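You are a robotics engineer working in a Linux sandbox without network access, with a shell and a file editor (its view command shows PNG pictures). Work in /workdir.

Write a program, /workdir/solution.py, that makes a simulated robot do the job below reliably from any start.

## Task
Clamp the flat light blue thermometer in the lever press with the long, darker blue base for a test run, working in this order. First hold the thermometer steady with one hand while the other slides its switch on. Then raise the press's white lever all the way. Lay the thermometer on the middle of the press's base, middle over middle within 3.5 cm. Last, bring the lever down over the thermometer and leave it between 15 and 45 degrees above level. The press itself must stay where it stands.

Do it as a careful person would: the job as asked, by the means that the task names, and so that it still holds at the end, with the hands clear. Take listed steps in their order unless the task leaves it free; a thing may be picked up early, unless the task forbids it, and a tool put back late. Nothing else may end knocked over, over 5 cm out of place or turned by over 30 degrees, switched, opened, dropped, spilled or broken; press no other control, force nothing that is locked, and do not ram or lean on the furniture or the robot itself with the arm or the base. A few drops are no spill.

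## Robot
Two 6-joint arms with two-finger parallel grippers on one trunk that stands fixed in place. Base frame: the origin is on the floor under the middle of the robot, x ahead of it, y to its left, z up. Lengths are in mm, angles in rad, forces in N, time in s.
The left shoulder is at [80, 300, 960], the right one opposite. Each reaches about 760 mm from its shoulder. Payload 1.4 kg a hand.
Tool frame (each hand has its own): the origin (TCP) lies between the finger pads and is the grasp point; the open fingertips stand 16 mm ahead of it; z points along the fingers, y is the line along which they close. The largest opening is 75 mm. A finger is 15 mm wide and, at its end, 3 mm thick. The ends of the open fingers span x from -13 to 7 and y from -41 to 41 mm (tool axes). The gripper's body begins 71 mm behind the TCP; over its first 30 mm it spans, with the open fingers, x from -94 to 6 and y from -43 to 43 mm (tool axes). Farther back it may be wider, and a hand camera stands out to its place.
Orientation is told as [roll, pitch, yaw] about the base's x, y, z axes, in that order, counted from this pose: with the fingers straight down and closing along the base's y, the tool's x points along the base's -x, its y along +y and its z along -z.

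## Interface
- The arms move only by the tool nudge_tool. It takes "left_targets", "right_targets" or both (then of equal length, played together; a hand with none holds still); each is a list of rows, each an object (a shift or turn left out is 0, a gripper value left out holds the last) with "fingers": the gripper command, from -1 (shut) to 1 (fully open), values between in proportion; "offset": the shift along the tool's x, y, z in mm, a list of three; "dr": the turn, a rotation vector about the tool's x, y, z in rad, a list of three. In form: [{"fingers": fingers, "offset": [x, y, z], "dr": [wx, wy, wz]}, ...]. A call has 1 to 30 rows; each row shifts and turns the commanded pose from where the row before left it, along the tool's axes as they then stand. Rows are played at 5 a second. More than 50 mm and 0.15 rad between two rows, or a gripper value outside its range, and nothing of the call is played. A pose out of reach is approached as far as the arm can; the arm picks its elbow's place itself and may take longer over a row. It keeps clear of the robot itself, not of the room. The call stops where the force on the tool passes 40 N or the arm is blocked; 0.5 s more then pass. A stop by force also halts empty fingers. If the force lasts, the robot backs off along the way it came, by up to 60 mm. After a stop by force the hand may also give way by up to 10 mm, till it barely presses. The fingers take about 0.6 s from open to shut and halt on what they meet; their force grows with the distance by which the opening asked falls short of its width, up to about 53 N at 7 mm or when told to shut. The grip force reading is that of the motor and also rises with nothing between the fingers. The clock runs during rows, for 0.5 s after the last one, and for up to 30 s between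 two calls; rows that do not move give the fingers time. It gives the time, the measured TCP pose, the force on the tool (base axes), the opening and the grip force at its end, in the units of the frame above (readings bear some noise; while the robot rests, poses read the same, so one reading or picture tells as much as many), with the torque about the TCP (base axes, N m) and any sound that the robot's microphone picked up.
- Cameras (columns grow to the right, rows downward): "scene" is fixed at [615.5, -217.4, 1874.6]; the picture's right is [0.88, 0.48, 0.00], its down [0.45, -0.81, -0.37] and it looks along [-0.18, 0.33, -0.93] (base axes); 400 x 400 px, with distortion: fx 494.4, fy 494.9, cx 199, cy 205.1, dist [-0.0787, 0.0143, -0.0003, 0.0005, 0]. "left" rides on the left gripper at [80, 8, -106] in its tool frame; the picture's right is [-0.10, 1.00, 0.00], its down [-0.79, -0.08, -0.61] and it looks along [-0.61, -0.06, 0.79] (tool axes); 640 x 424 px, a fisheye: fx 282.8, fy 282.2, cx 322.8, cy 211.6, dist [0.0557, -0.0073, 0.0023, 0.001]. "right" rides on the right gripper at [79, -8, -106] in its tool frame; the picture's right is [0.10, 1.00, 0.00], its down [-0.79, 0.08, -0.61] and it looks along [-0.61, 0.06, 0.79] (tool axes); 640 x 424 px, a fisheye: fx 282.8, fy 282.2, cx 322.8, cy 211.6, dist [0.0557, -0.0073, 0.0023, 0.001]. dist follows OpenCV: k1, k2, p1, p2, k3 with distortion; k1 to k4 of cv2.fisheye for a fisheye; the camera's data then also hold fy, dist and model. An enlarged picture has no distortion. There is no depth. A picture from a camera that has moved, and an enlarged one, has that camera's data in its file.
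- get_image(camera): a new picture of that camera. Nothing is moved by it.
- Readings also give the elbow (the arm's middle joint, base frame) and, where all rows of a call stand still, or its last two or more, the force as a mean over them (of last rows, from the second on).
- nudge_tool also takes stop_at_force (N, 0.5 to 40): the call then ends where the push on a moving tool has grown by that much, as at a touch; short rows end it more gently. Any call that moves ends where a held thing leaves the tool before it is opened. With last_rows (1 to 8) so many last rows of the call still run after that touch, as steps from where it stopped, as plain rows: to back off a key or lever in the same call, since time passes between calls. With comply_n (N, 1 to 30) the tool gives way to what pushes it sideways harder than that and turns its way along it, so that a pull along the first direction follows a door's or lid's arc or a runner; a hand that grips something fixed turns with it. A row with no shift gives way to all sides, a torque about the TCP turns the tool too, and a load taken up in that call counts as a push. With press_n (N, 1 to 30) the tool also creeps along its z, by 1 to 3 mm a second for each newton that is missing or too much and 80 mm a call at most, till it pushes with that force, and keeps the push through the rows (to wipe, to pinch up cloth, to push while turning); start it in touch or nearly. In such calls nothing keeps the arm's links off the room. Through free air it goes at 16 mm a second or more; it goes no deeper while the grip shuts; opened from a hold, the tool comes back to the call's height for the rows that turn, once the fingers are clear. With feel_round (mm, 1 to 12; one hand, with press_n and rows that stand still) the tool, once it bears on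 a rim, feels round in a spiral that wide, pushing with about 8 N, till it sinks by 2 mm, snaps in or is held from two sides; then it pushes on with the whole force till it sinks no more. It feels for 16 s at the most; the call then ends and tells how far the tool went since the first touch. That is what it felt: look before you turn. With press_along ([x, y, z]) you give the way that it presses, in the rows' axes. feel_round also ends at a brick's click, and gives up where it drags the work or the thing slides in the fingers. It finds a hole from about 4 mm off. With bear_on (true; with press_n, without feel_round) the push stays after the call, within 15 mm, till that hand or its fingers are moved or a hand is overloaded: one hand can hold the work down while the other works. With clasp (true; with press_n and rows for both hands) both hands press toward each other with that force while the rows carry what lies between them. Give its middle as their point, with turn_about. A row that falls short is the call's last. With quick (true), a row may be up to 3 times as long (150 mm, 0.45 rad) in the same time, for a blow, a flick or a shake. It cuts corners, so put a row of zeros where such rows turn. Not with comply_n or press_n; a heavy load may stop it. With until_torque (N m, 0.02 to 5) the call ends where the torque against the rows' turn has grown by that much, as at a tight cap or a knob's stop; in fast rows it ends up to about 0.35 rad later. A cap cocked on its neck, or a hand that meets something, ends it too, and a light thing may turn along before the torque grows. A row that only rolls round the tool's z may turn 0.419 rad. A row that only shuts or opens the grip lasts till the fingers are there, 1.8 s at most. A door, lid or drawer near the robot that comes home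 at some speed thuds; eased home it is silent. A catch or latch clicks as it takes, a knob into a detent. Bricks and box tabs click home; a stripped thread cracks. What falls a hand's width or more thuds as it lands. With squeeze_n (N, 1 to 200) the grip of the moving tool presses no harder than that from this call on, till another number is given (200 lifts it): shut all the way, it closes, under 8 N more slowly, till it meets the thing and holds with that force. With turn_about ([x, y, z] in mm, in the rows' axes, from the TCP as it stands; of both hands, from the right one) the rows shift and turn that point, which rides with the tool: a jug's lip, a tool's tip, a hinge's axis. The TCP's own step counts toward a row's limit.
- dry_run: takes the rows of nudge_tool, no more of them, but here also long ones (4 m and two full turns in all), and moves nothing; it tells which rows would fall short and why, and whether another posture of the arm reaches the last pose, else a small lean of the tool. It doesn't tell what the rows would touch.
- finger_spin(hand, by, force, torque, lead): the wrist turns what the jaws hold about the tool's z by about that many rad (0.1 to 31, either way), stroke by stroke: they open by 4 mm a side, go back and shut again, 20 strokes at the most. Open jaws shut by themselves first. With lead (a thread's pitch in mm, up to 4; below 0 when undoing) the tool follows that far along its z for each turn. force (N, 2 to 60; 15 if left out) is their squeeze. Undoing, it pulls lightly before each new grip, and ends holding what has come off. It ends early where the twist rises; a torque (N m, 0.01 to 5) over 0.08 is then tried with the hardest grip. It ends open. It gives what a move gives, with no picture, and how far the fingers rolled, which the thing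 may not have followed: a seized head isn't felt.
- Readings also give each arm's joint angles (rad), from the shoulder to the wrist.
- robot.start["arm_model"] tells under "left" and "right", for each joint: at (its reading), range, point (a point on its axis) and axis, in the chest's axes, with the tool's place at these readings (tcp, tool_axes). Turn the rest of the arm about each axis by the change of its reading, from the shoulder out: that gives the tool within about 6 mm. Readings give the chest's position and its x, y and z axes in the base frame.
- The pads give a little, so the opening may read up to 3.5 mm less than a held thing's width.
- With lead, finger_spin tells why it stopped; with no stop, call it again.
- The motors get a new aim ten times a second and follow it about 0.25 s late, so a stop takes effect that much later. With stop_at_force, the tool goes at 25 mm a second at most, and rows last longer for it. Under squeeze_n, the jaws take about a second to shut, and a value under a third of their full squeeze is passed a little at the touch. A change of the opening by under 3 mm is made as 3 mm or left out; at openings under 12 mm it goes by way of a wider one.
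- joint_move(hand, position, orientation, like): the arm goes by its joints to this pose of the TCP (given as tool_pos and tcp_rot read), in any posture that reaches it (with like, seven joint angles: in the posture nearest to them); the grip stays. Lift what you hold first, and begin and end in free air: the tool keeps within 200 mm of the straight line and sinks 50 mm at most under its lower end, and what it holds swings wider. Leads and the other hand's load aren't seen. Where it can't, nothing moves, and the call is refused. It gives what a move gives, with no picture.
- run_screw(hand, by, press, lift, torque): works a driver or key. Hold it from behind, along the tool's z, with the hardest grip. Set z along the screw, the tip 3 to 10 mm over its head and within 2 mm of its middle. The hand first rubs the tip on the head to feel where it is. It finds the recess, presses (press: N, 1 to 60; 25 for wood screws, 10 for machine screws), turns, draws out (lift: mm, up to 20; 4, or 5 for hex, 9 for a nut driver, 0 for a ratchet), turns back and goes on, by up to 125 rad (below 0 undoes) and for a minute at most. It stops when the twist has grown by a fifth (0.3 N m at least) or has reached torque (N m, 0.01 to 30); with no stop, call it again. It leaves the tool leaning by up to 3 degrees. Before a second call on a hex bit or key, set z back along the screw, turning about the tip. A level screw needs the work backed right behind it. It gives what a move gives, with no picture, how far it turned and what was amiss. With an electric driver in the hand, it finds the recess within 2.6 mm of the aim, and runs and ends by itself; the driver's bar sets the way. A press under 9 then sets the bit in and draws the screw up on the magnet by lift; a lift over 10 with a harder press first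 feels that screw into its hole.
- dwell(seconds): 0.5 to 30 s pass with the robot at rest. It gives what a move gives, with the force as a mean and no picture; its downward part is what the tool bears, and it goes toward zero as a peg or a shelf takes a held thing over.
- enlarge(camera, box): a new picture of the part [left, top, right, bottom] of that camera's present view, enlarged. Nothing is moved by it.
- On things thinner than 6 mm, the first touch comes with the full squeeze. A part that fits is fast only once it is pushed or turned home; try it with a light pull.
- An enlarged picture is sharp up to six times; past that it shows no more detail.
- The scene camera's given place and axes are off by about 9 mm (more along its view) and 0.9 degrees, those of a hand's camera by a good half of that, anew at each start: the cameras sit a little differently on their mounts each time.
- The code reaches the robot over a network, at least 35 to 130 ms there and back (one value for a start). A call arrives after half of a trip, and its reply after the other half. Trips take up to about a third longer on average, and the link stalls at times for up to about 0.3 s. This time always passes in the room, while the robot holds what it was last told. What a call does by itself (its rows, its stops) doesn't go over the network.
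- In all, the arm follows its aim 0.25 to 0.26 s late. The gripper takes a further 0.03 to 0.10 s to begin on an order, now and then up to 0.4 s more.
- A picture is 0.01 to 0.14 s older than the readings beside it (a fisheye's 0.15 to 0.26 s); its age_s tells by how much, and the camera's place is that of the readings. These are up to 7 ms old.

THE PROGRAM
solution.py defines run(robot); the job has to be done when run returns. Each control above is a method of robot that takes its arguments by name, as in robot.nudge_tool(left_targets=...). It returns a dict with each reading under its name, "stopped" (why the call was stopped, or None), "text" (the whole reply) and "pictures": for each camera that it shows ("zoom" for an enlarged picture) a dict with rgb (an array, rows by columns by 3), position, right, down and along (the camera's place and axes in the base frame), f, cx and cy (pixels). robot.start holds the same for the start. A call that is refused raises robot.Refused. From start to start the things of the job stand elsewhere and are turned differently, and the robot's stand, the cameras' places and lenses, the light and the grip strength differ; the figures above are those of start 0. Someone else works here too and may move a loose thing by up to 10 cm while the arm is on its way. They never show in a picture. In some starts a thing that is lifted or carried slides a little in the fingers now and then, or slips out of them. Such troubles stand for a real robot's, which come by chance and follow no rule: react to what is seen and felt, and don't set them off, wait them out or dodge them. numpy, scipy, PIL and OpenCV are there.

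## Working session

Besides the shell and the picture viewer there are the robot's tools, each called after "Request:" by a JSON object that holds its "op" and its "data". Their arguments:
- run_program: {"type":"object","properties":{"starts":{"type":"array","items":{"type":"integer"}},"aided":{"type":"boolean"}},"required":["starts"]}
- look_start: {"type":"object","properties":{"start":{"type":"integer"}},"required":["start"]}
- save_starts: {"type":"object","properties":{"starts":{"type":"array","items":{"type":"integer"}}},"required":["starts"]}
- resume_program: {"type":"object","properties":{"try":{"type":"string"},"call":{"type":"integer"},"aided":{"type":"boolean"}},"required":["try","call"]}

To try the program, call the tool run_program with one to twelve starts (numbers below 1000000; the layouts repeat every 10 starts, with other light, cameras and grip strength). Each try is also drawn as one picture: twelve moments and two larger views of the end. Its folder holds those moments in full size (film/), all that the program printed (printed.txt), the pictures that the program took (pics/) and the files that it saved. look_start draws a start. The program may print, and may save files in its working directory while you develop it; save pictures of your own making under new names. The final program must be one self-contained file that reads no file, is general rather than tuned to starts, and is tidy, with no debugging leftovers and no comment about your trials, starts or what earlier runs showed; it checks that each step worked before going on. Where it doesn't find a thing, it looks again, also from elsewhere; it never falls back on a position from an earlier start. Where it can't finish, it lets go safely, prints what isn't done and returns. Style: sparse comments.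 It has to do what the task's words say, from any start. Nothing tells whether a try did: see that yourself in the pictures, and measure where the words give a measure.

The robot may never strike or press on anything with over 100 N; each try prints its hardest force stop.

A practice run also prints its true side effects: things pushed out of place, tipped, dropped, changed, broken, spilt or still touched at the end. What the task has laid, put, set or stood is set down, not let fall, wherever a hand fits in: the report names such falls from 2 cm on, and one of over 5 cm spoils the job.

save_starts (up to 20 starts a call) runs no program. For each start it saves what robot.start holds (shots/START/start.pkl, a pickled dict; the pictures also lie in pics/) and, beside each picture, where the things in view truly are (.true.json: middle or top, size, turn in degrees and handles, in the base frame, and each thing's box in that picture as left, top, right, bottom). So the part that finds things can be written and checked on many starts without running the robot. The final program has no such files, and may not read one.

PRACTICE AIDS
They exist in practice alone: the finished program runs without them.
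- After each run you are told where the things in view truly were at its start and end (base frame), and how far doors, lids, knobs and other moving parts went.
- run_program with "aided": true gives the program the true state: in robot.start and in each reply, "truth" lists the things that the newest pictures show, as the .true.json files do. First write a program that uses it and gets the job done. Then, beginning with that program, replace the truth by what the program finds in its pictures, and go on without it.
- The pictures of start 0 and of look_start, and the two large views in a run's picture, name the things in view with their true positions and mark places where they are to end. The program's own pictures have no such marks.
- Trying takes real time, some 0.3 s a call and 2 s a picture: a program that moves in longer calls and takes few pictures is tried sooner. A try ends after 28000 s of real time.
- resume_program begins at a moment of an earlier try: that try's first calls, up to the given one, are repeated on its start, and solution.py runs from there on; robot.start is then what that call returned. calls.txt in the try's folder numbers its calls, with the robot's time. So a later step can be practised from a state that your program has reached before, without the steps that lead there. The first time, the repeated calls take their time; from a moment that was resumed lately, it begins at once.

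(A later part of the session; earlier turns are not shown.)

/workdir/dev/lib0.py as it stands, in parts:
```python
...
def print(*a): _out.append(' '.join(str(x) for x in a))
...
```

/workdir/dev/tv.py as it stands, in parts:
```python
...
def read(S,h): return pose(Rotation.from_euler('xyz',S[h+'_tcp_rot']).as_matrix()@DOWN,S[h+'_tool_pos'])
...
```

```bash
cd /workdir; grep -v '^  see' runs/016_start6/out.txt | cut -c1-220; grep '^  see' runs/016_start6/out.txt | awk '{printf "%s%s:%s%s%s ", substr($3,1,1), substr($4,1,1), ($5=="True"?"":"X"), $6, $7}'; cat runs/016_start6/printed.txt
```

```text
SURVEY |T th 535 -257 891 y-90 t0 sw0.0 pr 541 2 910 y29 t0 L-0.0
LEG right (-6,0,18 p-15 r0-) [ 451.4 -198.   880.8] -80.0
  straddle right [ 1.3  2.4 -0.3] 
  grasp 43.6 |T th 535 -254 891 y-90 t0 sw0.0 pr 541 2 910 y29 t0 L-0.0
  hover 43.6 (-4,-0,22 p-15 r-1-) |T th 449 -196 895 y-172 t1 sw0.0 pr 541 2 910 y29 t0 L-0.0
  down [-1.2  5.8  0. ] |T th 450 -195 891 y-173 t0 sw0.0 pr 541 2 910 y29 t0 L-0.0
SWITCH right (41,0,18 p30 r0+) (-44,-12,29 p-48 r17-)
  straddle right [ 0.5 -0.3  0.8] 
  grasp 43.6 |T th 453 -195 891 y-171 t0 sw0.0 pr 541 2 910 y29 t0 L-0.0
  straddle left [-0.1  0.8 -0. ] 
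  touch 31.2 |T th 455 -196 891 y-172 t0 sw10.2 pr 541 2 910 y29 t0 L-0.0
  pinch 24 26.8 |T th 456 -196 891 y-172 t0 sw13.0 pr 541 2 910 y29 t0 L-0.0
  display 0.89 |T th 455 -196 891 y-172 t0 sw13.0 pr 541 2 910 y29 t0 L-0.0
STROKE 0.08 [(20, 26.1, 'l'), (50, 26.2, 'r'), (80, 24.8, 'r')] N 30.0 gz [ 0.7  0.5 -0.5] hz [-0.3 -0.5 -0.8]
  approach left True
  hold [-41.6  13.7  14.2 -41.6  14.6  11.7] [-4.0, -0.3, 27.1]
  approach right True
  n14 0:2 0:4 -0:8 -0:10 -0:14 1:16 3:17 11:16 21:13 most 24 astray [-2.9 -1.4] drift [-2.   1.  -0.2] rot [ 2.4  2.6 -1.2] ft [19.7 30.6]
  END 20.9 |T th 455 -196 891 y-172 t0 sw13.0 pr 541 2 910 y29 t0 L21.1
STROKE 20.9 [(80, 20.2, 'r')] N 30.0 gz [-0.3 -0.9 -0.2] hz [ 0.5  0.8 -0.4]
  approach right True
  hold [-57.6   0.6  14.4 -58.4   0.3  10.9] [0.2, 1.5, 27.7]
  approach left True
  n25 20:8 21:14 25:16 38:14 52:10 64:9 73:8 80:10 82:12 most 18 astray [ 3.9 -6.1] drift [ 3.6 -1.9  1. ] rot [-2.1  1.6  1.8] ft [20.7 31.2]
  END 80.0 |T th 455 -196 891 y-172 t0 sw13.0 pr 543 -2 910 y23 t0 L79.9
LEG right (17,0,20 p30 r0-) [530.3 -10.8 892.1] -86.7
  straddle right [-0.6  2.  -1.4] 
  grasp 43.6 |T th 458 -195 891 y-171 t0 sw13.0 pr 543 -2 910 y23 t0 L79.9
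  hover 43.6 (17,-0,21 p30 r0-) |T th 522 -12 916 y-176 t1 sw13.0 pr 543 -2 910 y23 t0 L79.9
  down [ 2.4  0.8 -0.1] |T th 527 -10 905 y-177 t0 sw13.0 pr 543 -2 910 y23 t0 L79.9
STROKE 80.0 [(32, 18.1, 'r')] N 26.0 gz [ 0.5 -0.8  0.4] hz [ 0.6  0.6 -0.6]
  approach right True
  hold [35.  -7.2 15.3 34.4 -8.6 13.9] [-4.8, -0.5, 26.3]
  approach left False
  n18 80:4 80:8 79:12 75:13 67:12 59:11 51:9 43:9 32:7 most 16 astray [-1.6 -2.5] drift [-1.8  0.7 -1. ] rot [ 2.1 -1.4 -1.1] ft [17.3 27.1]
  END 31.55 |T th 526 -10 905 y-176 t0 sw13.0 pr 542 -2 910 y24 t0 L31.8
FINAL |T th 526 -10 905 y-176 t0 sw13.0 pr 542 -2 910 y24 t0 L31.8
real 733.32 cpu 57.07
lf:(0.87,68) rf:(0.94,73) sp:(0.96,195) sp:(0.97,197) st:(0.93,122) lp:(0.92,206) lp:(0.92,205) rp:(0.93,202) rp:(0.95,207) st:(0.92,121) rt:(0.93,123) rt:(0.92,121) rt:(0.8,106) rt:(0.83,90) rt:(0.88,116) rt:(0.78,100) rt:X(0.54,70) lt:(0.61,52) lt:(0.64,52) lt:X(0.49,33) st:(0.87,115) lp:(0.91,89) lp:(0.9,78) rp:(0.7,89) rp:(0.71,92) sp:(0.97,194) sp:(0.98,196) rp:X(0.36,59) rp:(0.53,74) lp:(0.81,55) lp:(0.8,55) sp:(0.71,145) sp:(0.94,192) rt:(0.92,122) rt:(0.91,120) rt:(0.92,121) rt:(0.92,98) rp:(0.92,80) rt:(0.94,124) rp:(0.54,77) rp:(0.47,57) lp:X(0.53,34) lp:X(0.43,27) sp:(0.86,143) sp:(0.89,147) st:(0.97,76) 
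```

View /workdir/runs/016_start6/film.png

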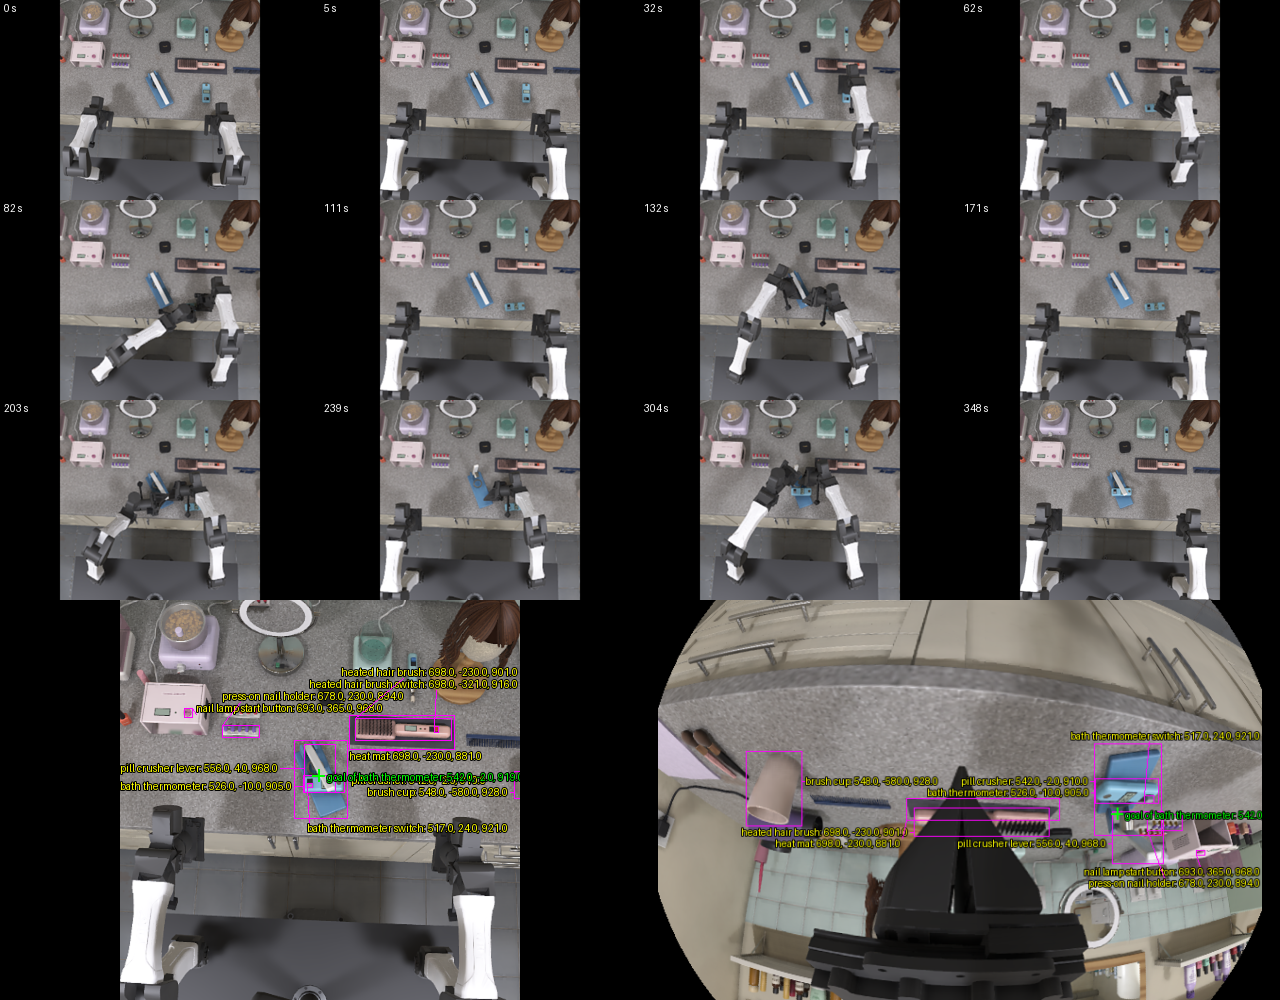

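```bash
cd /workdir; cat > dev/sum.py <<'E'
import sys,glob,re
for d in sorted(glob.glob(f'/workdir/runs/{sys.argv[1]}*')):
    if len(sys.argv)>3 and d.split('start')[-1] not in sys.argv[3].split(','): continue
    L=open(d+'/out.txt').read().split('\n'); mode=sys.argv[2] if len(sys.argv)>2 else 'short'
    print('==',d.split('/')[-1],[l for l in L if l.startswith('real')][0], 'legs',sum(l.startswith('LEG') for l in L),'sw',sum(l.startswith('SWITCH') for l in L),'strokes',sum(l.startswith('STROKE') for l in L),'blind',sum(' False' in l and l.startswith('  see') for l in L),open(d+'/printed.txt').read().strip()[-200:])
    for l in L:
        if l.startswith('  see') and mode!='see': continue
        if mode in('all','see'): print(l[:210])
        elif l.startswith(('FAILED','  !!','  sound','Trace','  File')) or 'Error' in l: print(l[:230])
        elif mode=='lever' and l.startswith(('STROKE','  n','  END')): print(re.sub(r'th .* pr ','',l)[:190])
        elif mode=='th' and l.startswith(('LEG','SWITCH','  touch','  pinch','  display','  hover','  down')): print(l.split(' pr ')[0][:150])
E
```

```text
(no output)
```

Request:
{"op": "run_program", "data": {"starts": [200,201,202,203,204,205,207,208,209], "aided": true}}

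```text
start 200: the program ran to its end; ended at 398 s after 261 calls; force stops 0; side effects: none; picture: runs/017_start200/film.png
truly, at the start (base frame, mm): bath thermometer middle [591.0, -47.0, 891.0], turned -90.0 degrees; bath thermometer switch middle [556.0, -41.0, 907.0], slid to 0.0 (shut 0.0, open 13.0); pill crusher lever middle [577.0, 121.0, 926.0], turned to -0.0 degrees (shut 0.0, open 80.0); pill crusher middle [572.0, 123.0, 910.0], turned -22.0 degrees; brush cup middle [548.0, -530.0, 928.0], turned 0.0 degrees; press-on nail holder middle [678.0, 280.0, 894.0], turned -90.0 degrees; heated hair brush switch middle [698.0, -271.0, 916.0], slid to -0.0 (shut 0.0, open 13.0); powder brush middle [520.0, -650.0, 888.0], turned 0.0 degrees; comb middle [683.0, -450.0, 883.0], turned -90.0 degrees; heat mat middle [698.0, -180.0, 881.0], turned -90.0 degrees; nail lamp start button middle [693.0, 415.0, 968.0], slid to -0.0 (shut 0.0, open 3.0); heated hair brush middle [698.0, -180.0, 901.0], turned -90.0 degrees; left vanity bench cupboard door middle [437.0, 380.0, 495.0], turned to 0.0 degrees (shut 0.0, open 94.0); press-on nail holder middle [733.0, 280.0, 894.0], turned -90.0 degrees; powder brush middle [520.0, -685.0, 888.0], turned 0.0 degrees
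truly, at the end (base frame, mm): bath thermometer middle [458.0, -74.0, 891.0], turned -12.0 degrees; bath thermometer switch middle [458.0, -109.0, 907.0], slid to 13.0 (shut 0.0, open 13.0); pill crusher lever middle [624.0, 92.0, 982.0], turned to 44.4 degrees (shut 0.0, open 80.0); pill crusher middle [599.0, 96.0, 910.0], turned -9.0 degrees; press-on nail holder middle [678.0, 280.0, 894.0], turned -90.0 degrees; nail lamp start button middle [693.0, 415.0, 968.0], slid to -0.0 (shut 0.0, open 3.0); press-on nail holder middle [733.0, 280.0, 894.0], turned -90.0 degrees; powder compact lid middle [803.0, 30.0, 895.0], turned to -0.0 degrees (shut 0.0, open 125.0); powder compact middle [803.0, 30.0, 885.0], turned -82.0 degrees; heated hair brush middle [698.0, -180.0, 901.0], turned -90.0 degrees; heat mat middle [698.0, -180.0, 881.0], turned -90.0 degrees; nail lamp middle [723.0, 460.0, 922.0], turned -90.0 degrees; brush washer start button middle [863.0, -75.0, 903.0], slid to -0.0 (shut 0.0, open 3.0); heated hair brush switch middle [698.0, -271.0, 916.0], slid to -0.0 (shut 0.0, open 13.0); felt bit middle [798.0, -210.0, 893.0], turned to -0.0 degrees (shut 0.0, open 360.0); nail polish cap middle [696.0, 615.0, 936.0], turned -63.0 degrees
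truly, parts that move: bath thermometer switch slides from 0 (shut) to 13 (open) mm: 0 at the start, 0 to 13 on the way, 13 at the end; pill crusher lever turns from 0 (shut) to 80 (open) degrees: -0 at the start, -0 to 46.2 on the way, 44.4 at the end; heated hair brush switch slides from 0 (shut) to 13 (open) mm: -0 at the start, -0 to -0 on the way, -0 at the end; nail lamp start button slides from 0 (shut) to 3 (open) mm: -0 at the start, -0 to -0 on the way, -0 at the end; left vanity bench cupboard door turns from 0 (shut) to 94 (open) degrees: 0 at the start, 0 to 0 on the way, 0 at the end; powder compact lid turns from 0 (shut) to 125 (open) degrees: -0 at the start, -0 to -0 on the way, -0 at the end; make-up mirror switch slides from 0 (shut) to 13 (open) mm: 0 at the start, 0 to 0 on the way, 0 at the end; make-up mirror head turns from 0 (shut) to 30 (open) degrees: 0 at the start, 0 to 0 on the way, 0 at the end
Not done: raising the lever, laying the thermometer on the base, lowering the lever (the left hand was held up on its way).

start 201: the program ran to its end; ended at 832 s after 536 calls; force stops 0; side effects: none; picture: runs/017_start201/film.png
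truly, at the start (base frame, mm): bath thermometer middle [540.0, -86.0, 891.0], turned -90.0 degrees; bath thermometer switch middle [505.0, -80.0, 907.0], slid to 0.0 (shut 0.0, open 13.0); pill crusher lever middle [574.0, 188.0, 926.0], turned to -0.0 degrees (shut 0.0, open 80.0); pill crusher middle [572.0, 193.0, 910.0], turned -64.0 degrees; brush cup middle [548.0, -480.0, 928.0], turned 0.0 degrees; powder brush middle [520.0, -600.0, 888.0], turned 0.0 degrees; press-on nail holder middle [678.0, 330.0, 894.0], turned -90.0 degrees; powder brush middle [520.0, -635.0, 888.0], turned 0.0 degrees; comb middle [683.0, -400.0, 883.0], turned -90.0 degrees; heated hair brush switch middle [698.0, -221.0, 916.0], slid to -0.0 (shut 0.0, open 13.0); heat mat middle [698.0, -130.0, 881.0], turned -90.0 degrees; press-on nail holder middle [733.0, 330.0, 894.0], turned -90.0 degrees; nail lamp start button middle [693.0, 465.0, 968.0], slid to -0.0 (shut 0.0, open 3.0); left vanity bench cupboard door middle [437.0, 430.0, 495.0], turned to 0.0 degrees (shut 0.0, open 94.0); heated hair brush middle [698.0, -130.0, 901.0], turned -90.0 degrees
truly, at the end (base frame, mm): bath thermometer middle [542.0, 208.0, 902.0], turned -82.0 degrees; bath thermometer switch middle [506.0, 195.0, 912.0], slid to 13.0 (shut 0.0, open 13.0); pill crusher lever middle [625.0, 200.0, 985.0], turned to 46.5 degrees (shut 0.0, open 80.0); pill crusher middle [606.0, 219.0, 910.0], turned -46.0 degrees; brush cup middle [548.0, -480.0, 928.0], turned 0.0 degrees; powder brush middle [520.0, -600.0, 888.0], turned 0.0 degrees; press-on nail holder middle [678.0, 330.0, 894.0], turned -90.0 degrees; heated hair brush switch middle [698.0, -221.0, 916.0], slid to -0.0 (shut 0.0,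 open 13.0); powder brush middle [520.0, -635.0, 888.0], turned 0.0 degrees; comb middle [683.0, -400.0, 883.0], turned -90.0 degrees; nail lamp start button middle [693.0, 465.0, 968.0], slid to -0.0 (shut 0.0, open 3.0); press-on nail holder middle [733.0, 330.0, 894.0], turned -90.0 degrees; heat mat middle [698.0, -130.0, 881.0], turned -90.0 degrees
truly, parts that move: bath thermometer switch slides from 0 (shut) to 13 (open) mm: 0 at the start, 0 to 13 on the way, 13 at the end; pill crusher lever turns from 0 (shut) to 80 (open) degrees: -0 at the start, -0 to 80 on the way, 46.5 at the end; heated hair brush switch slides from 0 (shut) to 13 (open) mm: -0 at the start, -0 to -0 on the way, -0 at the end; nail lamp start button slides from 0 (shut) to 3 (open) mm: -0 at the start, -0 to -0 on the way, -0 at the end; left vanity bench cupboard door turns from 0 (shut) to 94 (open) degrees: 0 at the start, 0 to 0 on the way, 0 at the end; powder compact lid turns from 0 (shut) to 125 (open) degrees: -0 at the start, -0 to -0 on the way, -0 at the end; make-up mirror switch slides from 0 (shut) to 13 (open) mm: 0 at the start, 0 to 0 on the way, 0 at the end; brush washer start button slides from 0 (shut) to 3 (open) mm: -0 at the start, -0 to -0 on the way, -0 at the end
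Not done: lowering the lever (the lever did not give).

start 202: the program ran to its end; ended at 675 s after 416 calls; force stops 0; side effects: pill press tipped; pill press was pushed out of place; pill press lever is still touched; picture: runs/017_start202/film.png
truly, at the start (base frame, mm): bath thermometer middle [473.0, -78.0, 891.0], turned -90.0 degrees; bath thermometer switch middle [438.0, -72.0, 907.0], slid to 0.0 (shut 0.0, open 13.0); pill crusher lever middle [485.0, 167.0, 926.0], turned to -0.0 degrees (shut 0.0, open 80.0); pill crusher middle [489.0, 163.0, 910.0], turned 134.0 degrees; brush cup middle [498.0, -480.0, 928.0], turned 0.0 degrees; press-on nail holder middle [628.0, 330.0, 894.0], turned -90.0 degrees; powder brush middle [470.0, -600.0, 888.0], turned 0.0 degrees; comb middle [633.0, -400.0, 883.0], turned -90.0 degrees; heated hair brush switch middle [648.0, -221.0, 916.0], slid to -0.0 (shut 0.0, open 13.0); powder brush middle [470.0, -635.0, 888.0], turned 0.0 degrees; press-on nail holder middle [683.0, 330.0, 894.0], turned -90.0 degrees; nail lamp start button middle [643.0, 465.0, 968.0], slid to -0.0 (shut 0.0, open 3.0); heat mat middle [648.0, -130.0, 881.0], turned -90.0 degrees; heated hair brush middle [648.0, -130.0, 901.0], turned -90.0 degrees; left vanity bench cupboard door middle [387.0, 430.0, 495.0], turned to 0.0 degrees (shut 0.0, open 94.0); nail lamp middle [673.0, 510.0, 922.0], turned -90.0 degrees
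truly, at the end (base frame, mm): bath thermometer middle [420.0, -66.0, 891.0], turned -32.0 degrees; bath thermometer switch middle [407.0, -99.0, 907.0], slid to 13.0 (shut 0.0, open 13.0); pill crusher lever middle [176.0, 229.0, 841.0], turned to 55.6 degrees (shut 0.0, open 80.0); pill crusher middle [265.0, 228.0, 825.0], turned 178.0 degrees; brush cup middle [498.0, -480.0, 928.0], turned 0.0 degrees; press-on nail holder middle [628.0, 330.0, 894.0], turned -90.0 degrees; powder brush middle [470.0, -600.0, 888.0], turned 0.0 degrees; heated hair brush switch middle [648.0, -221.0, 916.0], slid to -0.0 (shut 0.0, open 13.0); comb middle [633.0, -400.0, 883.0], turned -90.0 degrees; nail lamp start button middle [643.0, 465.0, 968.0], slid to -0.0 (shut 0.0, open 3.0); powder brush middle [470.0, -635.0, 888.0], turned 0.0 degrees; press-on nail holder middle [683.0, 330.0, 894.0], turned -90.0 degrees; heat mat middle [648.0, -130.0, 881.0], turned -90.0 degrees; heated hair brush middle [648.0, -130.0, 901.0], turned -90.0 degrees; nail lamp middle [673.0, 510.0, 922.0], turned -90.0 degrees
truly, parts that move: bath thermometer switch slides from 0 (shut) to 13 (open) mm: 0 at the start, 0 to 13 on the way, 13 at the end; pill crusher lever turns from 0 (shut) to 80 (open) degrees: -0 at the start, -0 to 62.7 on the way, 55.6 at the end; heated hair brush switch slides from 0 (shut) to 13 (open) mm: -0 at the start, -0 to -0 on the way, -0 at the end; nail lamp start button slides from 0 (shut) to 3 (open) mm: -0 at the start, -0 to -0 on the way, -0 at the end; left vanity bench cupboard door turns from 0 (shut) to 94 (open) degrees: 0 at the start, 0 to 0 on the way, 0 at the end; powder compact lid turns from 0 (shut) to 125 (open) degrees: -0 at the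 start, -0 to -0 on the way, -0 at the end; brush washer start button slides from 0 (shut) to 3 (open) mm: -0 at the start, -0 to -0 on the way, -0 at the end; felt bit turns from 0 (shut) to 360 (open) degrees: -0 at the start, -0 to -0 on the way, -0 at the end
Not done: raising the lever, laying the thermometer on the base, lowering the lever (the press was not found).

start 203: the program ran to its end; ended at 484 s after 338 calls; force stops 0; side effects: none; picture: runs/017_start203/film.png
truly, at the start (base frame, mm): bath thermometer middle [559.0, -109.0, 891.0], turned -90.0 degrees; bath thermometer switch middle [524.0, -103.0, 907.0], slid to 0.0 (shut 0.0, open 13.0); pill crusher lever middle [560.0, 37.0, 926.0], turned to -0.0 degrees (shut 0.0, open 80.0); pill crusher middle [555.0, 36.0, 910.0], turned 13.0 degrees; press-on nail holder middle [728.0, 230.0, 894.0], turned -90.0 degrees; brush cup middle [598.0, -580.0, 928.0], turned 0.0 degrees; heated hair brush switch middle [748.0, -321.0, 916.0], slid to -0.0 (shut 0.0, open 13.0); heat mat middle [748.0, -230.0, 881.0], turned -90.0 degrees; nail lamp start button middle [743.0, 365.0, 968.0], slid to -0.0 (shut 0.0, open 3.0); heated hair brush middle [748.0, -230.0, 901.0], turned -90.0 degrees; comb middle [733.0, -500.0, 883.0], turned -90.0 degrees; press-on nail holder middle [783.0, 230.0, 894.0], turned -90.0 degrees; left vanity bench cupboard door middle [487.0, 330.0, 495.0], turned to 0.0 degrees (shut 0.0, open 94.0); nail lamp middle [773.0, 410.0, 922.0], turned -90.0 degrees; powder brush middle [570.0, -700.0, 888.0], turned 0.0 degrees; right vanity bench cupboard door middle [487.0, -130.0, 495.0], turned to 0.0 degrees (shut 0.0, open 94.0)
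truly, at the end (base frame, mm): bath thermometer middle [528.0, 14.0, 905.0], turned 158.0 degrees; bath thermometer switch middle [535.0, 49.0, 921.0], slid to 13.0 (shut 0.0, open 13.0); pill crusher lever middle [569.0, 16.0, 970.0], turned to 33.4 degrees (shut 0.0, open 80.0); pill crusher middle [552.0, 14.0, 910.0], turned 7.0 degrees; nail lamp start button middle [743.0, 365.0, 968.0], slid to -0.0 (shut 0.0, open 3.0); press-on nail holder middle [728.0, 230.0, 894.0], turned -90.0 degrees; brush cup middle [598.0, -580.0, 928.0], turned 0.0 degrees; heated hair brush switch middle [748.0, -321.0, 916.0], slid to -0.0 (shut 0.0, open 13.0); heated hair brush middle [748.0, -230.0, 901.0], turned -90.0 degrees; heat mat middle [748.0, -230.0, 881.0], turned -90.0 degrees; press-on nail holder middle [783.0, 230.0, 894.0], turned -90.0 degrees; nail lamp middle [773.0, 410.0, 922.0], turned -90.0 degrees; comb middle [733.0, -500.0, 883.0], turned -90.0 degrees; nail polish cap middle [746.0, 565.0, 936.0], turned -63.0 degrees
truly, parts that move: bath thermometer switch slides from 0 (shut) to 13 (open) mm: 0 at the start, 0 to 13 on the way, 13 at the end; pill crusher lever turns from 0 (shut) to 80 (open) degrees: -0 at the start, -0 to 80 on the way, 33.4 at the end; heated hair brush switch slides from 0 (shut) to 13 (open) mm: -0 at the start, -0 to -0 on the way, -0 at the end; nail lamp start button slides from 0 (shut) to 3 (open) mm: -0 at the start, -0 to -0 on the way, -0 at the end; left vanity bench cupboard door turns from 0 (shut) to 94 (open) degrees: 0 at the start, 0 to 0 on the way, 0 at the end; right vanity bench cupboard door turns from 0 (shut) to 94 (open) degrees: 0 at the start, 0 to 0 on the way, 0 at the end; powder compact lid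 turns from 0 (shut) to 125 (open) degrees: -0 at the start, -0 to -0 on the way, -0 at the end; make-up mirror switch slides from 0 (shut) to 13 (open) mm: 0 at the start, 0 to 0 on the way, 0 at the end

start 204: the program ran to its end; ended at 424 s after 255 calls; force stops 0; side effects: none; picture: runs/017_start204/film.png
truly, at the start (base frame, mm): bath thermometer middle [505.0, -115.0, 891.0], turned -90.0 degrees; bath thermometer switch middle [470.0, -109.0, 907.0], slid to 0.0 (shut 0.0, open 13.0); pill crusher lever middle [490.0, 35.0, 926.0], turned to -0.0 degrees (shut 0.0, open 80.0); pill crusher middle [488.0, 40.0, 910.0], turned -72.0 degrees; brush cup middle [498.0, -480.0, 928.0], turned 0.0 degrees; press-on nail holder middle [628.0, 330.0, 894.0], turned -90.0 degrees; powder brush middle [470.0, -600.0, 888.0], turned 0.0 degrees; comb middle [633.0, -400.0, 883.0], turned -90.0 degrees; heated hair brush switch middle [648.0, -221.0, 916.0], slid to -0.0 (shut 0.0, open 13.0); powder brush middle [470.0, -635.0, 888.0], turned 0.0 degrees; press-on nail holder middle [683.0, 330.0, 894.0], turned -90.0 degrees; nail lamp start button middle [643.0, 465.0, 968.0], slid to -0.0 (shut 0.0, open 3.0); heat mat middle [648.0, -130.0, 881.0], turned -90.0 degrees; heated hair brush middle [648.0, -130.0, 901.0], turned -90.0 degrees; left vanity bench cupboard door middle [387.0, 430.0, 495.0], turned to 0.0 degrees (shut 0.0, open 94.0); nail lamp middle [673.0, 510.0, 922.0], turned -90.0 degrees
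truly, at the end (base frame, mm): bath thermometer middle [491.0, 56.0, 905.0], turned 89.0 degrees; bath thermometer switch middle [526.0, 63.0, 921.0], slid to 13.0 (shut 0.0, open 13.0); pill crusher lever middle [498.0, 28.0, 968.0], turned to 32.0 degrees (shut 0.0, open 80.0); pill crusher middle [493.0, 42.0, 910.0], turned -70.0 degrees; brush cup middle [498.0, -480.0, 928.0], turned 0.0 degrees; press-on nail holder middle [628.0, 330.0, 894.0], turned -90.0 degrees; powder brush middle [470.0, -600.0, 888.0], turned 0.0 degrees; heated hair brush switch middle [648.0, -221.0, 916.0], slid to -0.0 (shut 0.0, open 13.0); nail lamp start button middle [643.0, 465.0, 968.0], slid to -0.0 (shut 0.0, open 3.0); comb middle [633.0, -400.0, 883.0], turned -90.0 degrees; powder brush middle [470.0, -635.0, 888.0], turned 0.0 degrees; press-on nail holder middle [683.0, 330.0, 894.0], turned -90.0 degrees; heat mat middle [648.0, -130.0, 881.0], turned -90.0 degrees; heated hair brush middle [648.0, -130.0, 901.0], turned -90.0 degrees; nail lamp middle [673.0, 510.0, 922.0], turned -90.0 degrees
truly, parts that move: bath thermometer switch slides from 0 (shut) to 13 (open) mm: 0 at the start, 0 to 13 on the way, 13 at the end; pill crusher lever turns from 0 (shut) to 80 (open) degrees: -0 at the start, -0 to 80 on the way, 32 at the end; heated hair brush switch slides from 0 (shut) to 13 (open) mm: -0 at the start, -0 to -0 on the way, -0 at the end; nail lamp start button slides from 0 (shut) to 3 (open) mm: -0 at the start, -0 to -0 on the way, -0 at the end; left vanity bench cupboard door turns from 0 (shut) to 94 (open) degrees: 0 at the start, 0 to 0 on the way, 0 at the end; powder compact lid turns from 0 (shut) to 125 (open) degrees: -0 at the start, -0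 to -0 on the way, -0 at the end; brush washer start button slides from 0 (shut) to 3 (open) mm: -0 at the start, -0 to -0 on the way, -0 at the end; felt bit turns from 0 (shut) to 360 (open) degrees: -0 at the start, -0 to -0 on the way, -0 at the end

start 205: the program ran to its end; ended at 229 s after 147 calls; force stops 1, the hardest at 46 N; side effects: pill press was pushed out of place; pill press is still touched; picture: runs/017_start205/film.png
truly, at the start (base frame, mm): bath thermometer middle [545.0, -128.0, 891.0], turned -90.0 degrees; bath thermometer switch middle [510.0, -122.0, 907.0], slid to 0.0 (shut 0.0, open 13.0); pill crusher lever middle [541.0, 144.0, 926.0], turned to -0.0 degrees (shut 0.0, open 80.0); pill crusher middle [542.0, 139.0, 910.0], turned 104.0 degrees; brush cup middle [498.0, -480.0, 928.0], turned 0.0 degrees; press-on nail holder middle [628.0, 330.0, 894.0], turned -90.0 degrees; powder brush middle [470.0, -600.0, 888.0], turned 0.0 degrees; comb middle [633.0, -400.0, 883.0], turned -90.0 degrees; heated hair brush switch middle [648.0, -221.0, 916.0], slid to -0.0 (shut 0.0, open 13.0); powder brush middle [470.0, -635.0, 888.0], turned 0.0 degrees; press-on nail holder middle [683.0, 330.0, 894.0], turned -90.0 degrees; nail lamp start button middle [643.0, 465.0, 968.0], slid to -0.0 (shut 0.0, open 3.0); heat mat middle [648.0, -130.0, 881.0], turned -90.0 degrees; heated hair brush middle [648.0, -130.0, 901.0], turned -90.0 degrees; nail lamp middle [673.0, 510.0, 922.0], turned -90.0 degrees; left vanity bench cupboard door middle [387.0, 430.0, 495.0], turned to 0.0 degrees (shut 0.0, open 94.0)
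truly, at the end (base frame, mm): bath thermometer middle [500.0, -203.0, 891.0], turned -171.0 degrees; bath thermometer switch middle [488.0, -170.0, 907.0], slid to 13.0 (shut 0.0, open 13.0); pill crusher lever middle [565.0, 99.0, 926.0], turned to 0.4 degrees (shut 0.0, open 80.0); pill crusher middle [566.0, 93.0, 910.0], turned 105.0 degrees; heated hair brush middle [656.0, -152.0, 901.0], turned -92.0 degrees; powder compact lid middle [753.0, 80.0, 895.0], turned to -0.0 degrees (shut 0.0, open 125.0); powder compact middle [753.0, 80.0, 885.0], turned -82.0 degrees; heat mat middle [656.0, -152.0, 881.0], turned -92.0 degrees; brush washer start button middle [813.0, -25.0, 903.0], slid to -0.0 (shut 0.0, open 3.0); press-on nail holder middle [628.0, 330.0, 894.0], turned -90.0 degrees; felt bit middle [748.0, -160.0, 893.0], turned to -0.0 degrees (shut 0.0, open 360.0); heated hair brush switch middle [652.0, -243.0, 916.0], slid to 0.0 (shut 0.0, open 13.0); press-on nail holder middle [683.0, 330.0, 894.0], turned -90.0 degrees; brush washer middle [875.0, -40.0, 945.0], turned -90.0 degrees; scrub disc middle [878.0, -40.0, 932.0], turned to -0.0 degrees (shut 0.0, open 360.0); make-up mirror switch middle [830.0, 236.0, 908.0], slid to 0.0 (shut 0.0, open 13.0)
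truly, parts that move: bath thermometer switch slides from 0 (shut) to 13 (open) mm: 0 at the start, 0 to 13 on the way, 13 at the end; pill crusher lever turns from 0 (shut) to 80 (open) degrees: -0 at the start, -0 to 0.6 on the way, 0.4 at the end; heated hair brush switch slides from 0 (shut) to 13 (open) mm: -0 at the start, -0 to -0 on the way, 0 at the end; nail lamp start button slides from 0 (shut) to 3 (open) mm: -0 at the start, -0 to -0 on the way, -0 at the end; left vanity bench cupboard door turns from 0 (shut) to 94 (open) degrees: 0 at the start, 0 to 0 on the way, 0 at the end; powder compact lid turns from 0 (shut) to 125 (open) degrees: -0 at the start, -0 to -0 on the way, -0 at the end; make-up mirror switch slides from 0 (shut) to 13 (open) mm: 0 at the start, 0 to 0 on the way, 0 at the end; brush washer start button slides from 0 (shut) to 3 (open) mm: -0 at the start, -0 to -0 on the way, -0 at the end
Not done: raising the lever, laying the thermometer on the base, lowering the lever (the left hand was held up on its way).

start 207: the program ran to its end; ended at 686 s after 417 calls; force stops 0; side effects: none; picture: runs/017_start207/film.png
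truly, at the start (base frame, mm): bath thermometer middle [545.0, -65.0, 891.0], turned -90.0 degrees; bath thermometer switch middle [510.0, -59.0, 907.0], slid to 0.0 (shut 0.0, open 13.0); pill crusher lever middle [519.0, 58.0, 926.0], turned to -0.0 degrees (shut 0.0, open 80.0); pill crusher middle [514.0, 56.0, 910.0], turned 22.0 degrees; brush cup middle [548.0, -530.0, 928.0], turned 0.0 degrees; press-on nail holder middle [678.0, 280.0, 894.0], turned -90.0 degrees; heated hair brush switch middle [698.0, -271.0, 916.0], slid to -0.0 (shut 0.0, open 13.0); powder brush middle [520.0, -650.0, 888.0], turned 0.0 degrees; comb middle [683.0, -450.0, 883.0], turned -90.0 degrees; heat mat middle [698.0, -180.0, 881.0], turned -90.0 degrees; nail lamp start button middle [693.0, 415.0, 968.0], slid to -0.0 (shut 0.0, open 3.0); heated hair brush middle [698.0, -180.0, 901.0], turned -90.0 degrees; left vanity bench cupboard door middle [437.0, 380.0, 495.0], turned to 0.0 degrees (shut 0.0, open 94.0); press-on nail holder middle [733.0, 280.0, 894.0], turned -90.0 degrees; powder brush middle [520.0, -685.0, 888.0], turned 0.0 degrees
truly, at the end (base frame, mm): bath thermometer middle [491.0, 49.0, 905.0], turned 174.0 degrees; bath thermometer switch middle [488.0, 85.0, 921.0], slid to 13.0 (shut 0.0, open 13.0); pill crusher lever middle [528.0, 66.0, 968.0], turned to 32.0 degrees (shut 0.0, open 80.0); pill crusher middle [513.0, 59.0, 910.0], turned 24.0 degrees; brush cup middle [548.0, -530.0, 928.0], turned 0.0 degrees; heated hair brush switch middle [698.0, -271.0, 916.0], slid to -0.0 (shut 0.0, open 13.0); press-on nail holder middle [678.0, 280.0, 894.0], turned -90.0 degrees; heat mat middle [698.0, -180.0, 881.0], turned -90.0 degrees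; heated hair brush middle [698.0, -180.0, 901.0], turned -90.0 degrees; comb middle [683.0, -450.0, 883.0], turned -90.0 degrees; powder brush middle [520.0, -650.0, 888.0], turned 0.0 degrees; press-on nail holder middle [733.0, 280.0, 894.0], turned -90.0 degrees
truly, parts that move: bath thermometer switch slides from 0 (shut) to 13 (open) mm: 0 at the start, 0 to 13 on the way, 13 at the end; pill crusher lever turns from 0 (shut) to 80 (open) degrees: -0 at the start, -0 to 78.4 on the way, 32 at the end; heated hair brush switch slides from 0 (shut) to 13 (open) mm: -0 at the start, -0 to -0 on the way, -0 at the end; nail lamp start button slides from 0 (shut) to 3 (open) mm: -0 at the start, -0 to -0 on the way, -0 at the end; left vanity bench cupboard door turns from 0 (shut) to 94 (open) degrees: 0 at the start, 0 to 0 on the way, 0 at the end; powder compact lid turns from 0 (shut) to 125 (open) degrees: -0 at the start, -0 to -0 on the way, -0 at the end; make-up mirror switch slides from 0 (shut) to 13 (open) mm: 0 at the start, 0 to 0 on the way, 0 at the end; felt bit turns from 0 (shut) to 360 (open) degrees: -0 at the start, -0 to -0 on the way, -0 at the end

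start 208: the program ran to its end; ended at 459 s after 301 calls; force stops 0; side effects: none; picture: runs/017_start208/film.png
truly, at the start (base frame, mm): bath thermometer middle [628.0, -113.0, 891.0], turned -90.0 degrees; bath thermometer switch middle [593.0, -107.0, 907.0], slid to 0.0 (shut 0.0, open 13.0); pill crusher lever middle [614.0, 81.0, 926.0], turned to -0.0 degrees (shut 0.0, open 80.0); pill crusher middle [609.0, 78.0, 910.0], turned 35.0 degrees; brush cup middle [598.0, -530.0, 928.0], turned 0.0 degrees; press-on nail holder middle [728.0, 280.0, 894.0], turned -90.0 degrees; heated hair brush switch middle [748.0, -271.0, 916.0], slid to -0.0 (shut 0.0, open 13.0); comb middle [733.0, -450.0, 883.0], turned -90.0 degrees; heat mat middle [748.0, -180.0, 881.0], turned -90.0 degrees; nail lamp start button middle [743.0, 415.0, 968.0], slid to -0.0 (shut 0.0, open 3.0); heated hair brush middle [748.0, -180.0, 901.0], turned -90.0 degrees; powder brush middle [570.0, -650.0, 888.0], turned 0.0 degrees; press-on nail holder middle [783.0, 280.0, 894.0], turned -90.0 degrees; left vanity bench cupboard door middle [487.0, 380.0, 495.0], turned to 0.0 degrees (shut 0.0, open 94.0); powder brush middle [570.0, -685.0, 888.0], turned 0.0 degrees; nail lamp middle [773.0, 460.0, 922.0], turned -90.0 degrees
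truly, at the end (base frame, mm): bath thermometer middle [598.0, 76.0, 905.0], turned -146.0 degrees; bath thermometer switch middle [573.0, 101.0, 921.0], slid to 13.0 (shut 0.0, open 13.0); pill crusher lever middle [624.0, 94.0, 971.0], turned to 33.8 degrees (shut 0.0, open 80.0); pill crusher middle [609.0, 85.0, 910.0], turned 32.0 degrees; brush cup middle [598.0, -530.0, 928.0], turned 0.0 degrees; press-on nail holder middle [728.0, 280.0, 894.0], turned -90.0 degrees; nail lamp start button middle [743.0, 415.0, 968.0], slid to -0.0 (shut 0.0, open 3.0); heated hair brush switch middle [748.0, -271.0, 916.0], slid to -0.0 (shut 0.0, open 13.0); heat mat middle [748.0, -180.0, 881.0], turned -90.0 degrees; heated hair brush middle [748.0, -180.0, 901.0], turned -90.0 degrees; comb middle [733.0, -450.0, 883.0], turned -90.0 degrees; press-on nail holder middle [783.0, 280.0, 894.0], turned -90.0 degrees; powder brush middle [570.0, -650.0, 888.0], turned 0.0 degrees; nail lamp middle [773.0, 460.0, 922.0], turned -90.0 degrees; powder brush middle [570.0, -685.0, 888.0], turned 0.0 degrees
truly, parts that move: bath thermometer switch slides from 0 (shut) to 13 (open) mm: 0 at the start, 0 to 13 on the way, 13 at the end; pill crusher lever turns from 0 (shut) to 80 (open) degrees: -0 at the start, -0 to 80 on the way, 33.8 at the end; heated hair brush switch slides from 0 (shut) to 13 (open) mm: -0 at the start, -0 to -0 on the way, -0 at the end; nail lamp start button slides from 0 (shut) to 3 (open) mm: -0 at the start, -0 to -0 on the way, -0 at the end; left vanity bench cupboard door turns from 0 (shut) to 94 (open) degrees: 0 at the start, 0 to 0 on the way, 0 at the end; powder compact lid turns from 0 (shut) to 125 (open) degrees: -0 at the start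, -0 to -0 on the way, -0 at the end; make-up mirror switch slides from 0 (shut) to 13 (open) mm: 0 at the start, 0 to 0 on the way, 0 at the end; felt bit turns from 0 (shut) to 360 (open) degrees: -0 at the start, -0 to -0 on the way, -0 at the end

start 209: the program ran to its end; ended at 382 s after 232 calls; force stops 0; side effects: none; picture: runs/017_start209/film.png
truly, at the start (base frame, mm): bath thermometer middle [445.0, -59.0, 891.0], turned -90.0 degrees; bath thermometer switch middle [410.0, -53.0, 907.0], slid to 0.0 (shut 0.0, open 13.0); pill crusher lever middle [483.0, 103.0, 926.0], turned to -0.0 degrees (shut 0.0, open 80.0); pill crusher middle [480.0, 98.0, 910.0], turned 57.0 degrees; press-on nail holder middle [628.0, 230.0, 894.0], turned -90.0 degrees; brush cup middle [498.0, -580.0, 928.0], turned 0.0 degrees; heated hair brush switch middle [648.0, -321.0, 916.0], slid to -0.0 (shut 0.0, open 13.0); heat mat middle [648.0, -230.0, 881.0], turned -90.0 degrees; heated hair brush middle [648.0, -230.0, 901.0], turned -90.0 degrees; comb middle [633.0, -500.0, 883.0], turned -90.0 degrees; press-on nail holder middle [683.0, 230.0, 894.0], turned -90.0 degrees; nail lamp middle [673.0, 410.0, 922.0], turned -90.0 degrees; left vanity bench cupboard door middle [387.0, 330.0, 495.0], turned to 0.0 degrees (shut 0.0, open 94.0); powder brush middle [470.0, -700.0, 888.0], turned 0.0 degrees; nail polish bottle middle [646.0, 565.0, 905.0], turned -63.0 degrees; right vanity bench cupboard door middle [387.0, -130.0, 495.0], turned to 0.0 degrees (shut 0.0, open 94.0)
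truly, at the end (base frame, mm): bath thermometer middle [472.0, 82.0, 905.0], turned 85.0 degrees; bath thermometer switch middle [508.0, 86.0, 921.0], slid to 13.0 (shut 0.0, open 13.0); pill crusher lever middle [491.0, 110.0, 969.0], turned to 32.6 degrees (shut 0.0, open 80.0); pill crusher middle [482.0, 97.0, 910.0], turned 56.0 degrees; heated hair brush switch middle [648.0, -321.0, 916.0], slid to -0.0 (shut 0.0, open 13.0); press-on nail holder middle [628.0, 230.0, 894.0], turned -90.0 degrees; brush cup middle [498.0, -580.0, 928.0], turned 0.0 degrees; heated hair brush middle [648.0, -230.0, 901.0], turned -90.0 degrees; heat mat middle [648.0, -230.0, 881.0], turned -90.0 degrees; comb middle [633.0, -500.0, 883.0], turned -90.0 degrees; nail lamp middle [673.0, 410.0, 922.0], turned -90.0 degrees; press-on nail holder middle [683.0, 230.0, 894.0], turned -90.0 degrees; nail polish cap middle [646.0, 565.0, 936.0], turned -63.0 degrees; nail polish bottle middle [646.0, 565.0, 905.0], turned -63.0 degrees; powder brush middle [470.0, -700.0, 888.0], turned 0.0 degrees
truly, parts that move: bath thermometer switch slides from 0 (shut) to 13 (open) mm: 0 at the start, 0 to 13 on the way, 13 at the end; pill crusher lever turns from 0 (shut) to 80 (open) degrees: -0 at the start, -0 to 80 on the way, 32.6 at the end; heated hair brush switch slides from 0 (shut) to 13 (open) mm: -0 at the start, -0 to -0 on the way, -0 at the end; left vanity bench cupboard door turns from 0 (shut) to 94 (open) degrees: 0 at the start, 0 to 0 on the way, 0 at the end; right vanity bench cupboard door turns from 0 (shut) to 94 (open) degrees: 0 at the start, 0 to 0 on the way, 0 at the end; powder compact lid turns from 0 (shut) to 125 (open) degrees: -0 at the start, -0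 to -0 on the way, -0 at the end; make-up mirror switch slides from 0 (shut) to 13 (open) mm: 0 at the start, 0 to 0 on the way, 0 at the end; nail lamp start button slides from 0 (shut) to 3 (open) mm: -0 at the start, -0 to -0 on the way, -0 at the end
```

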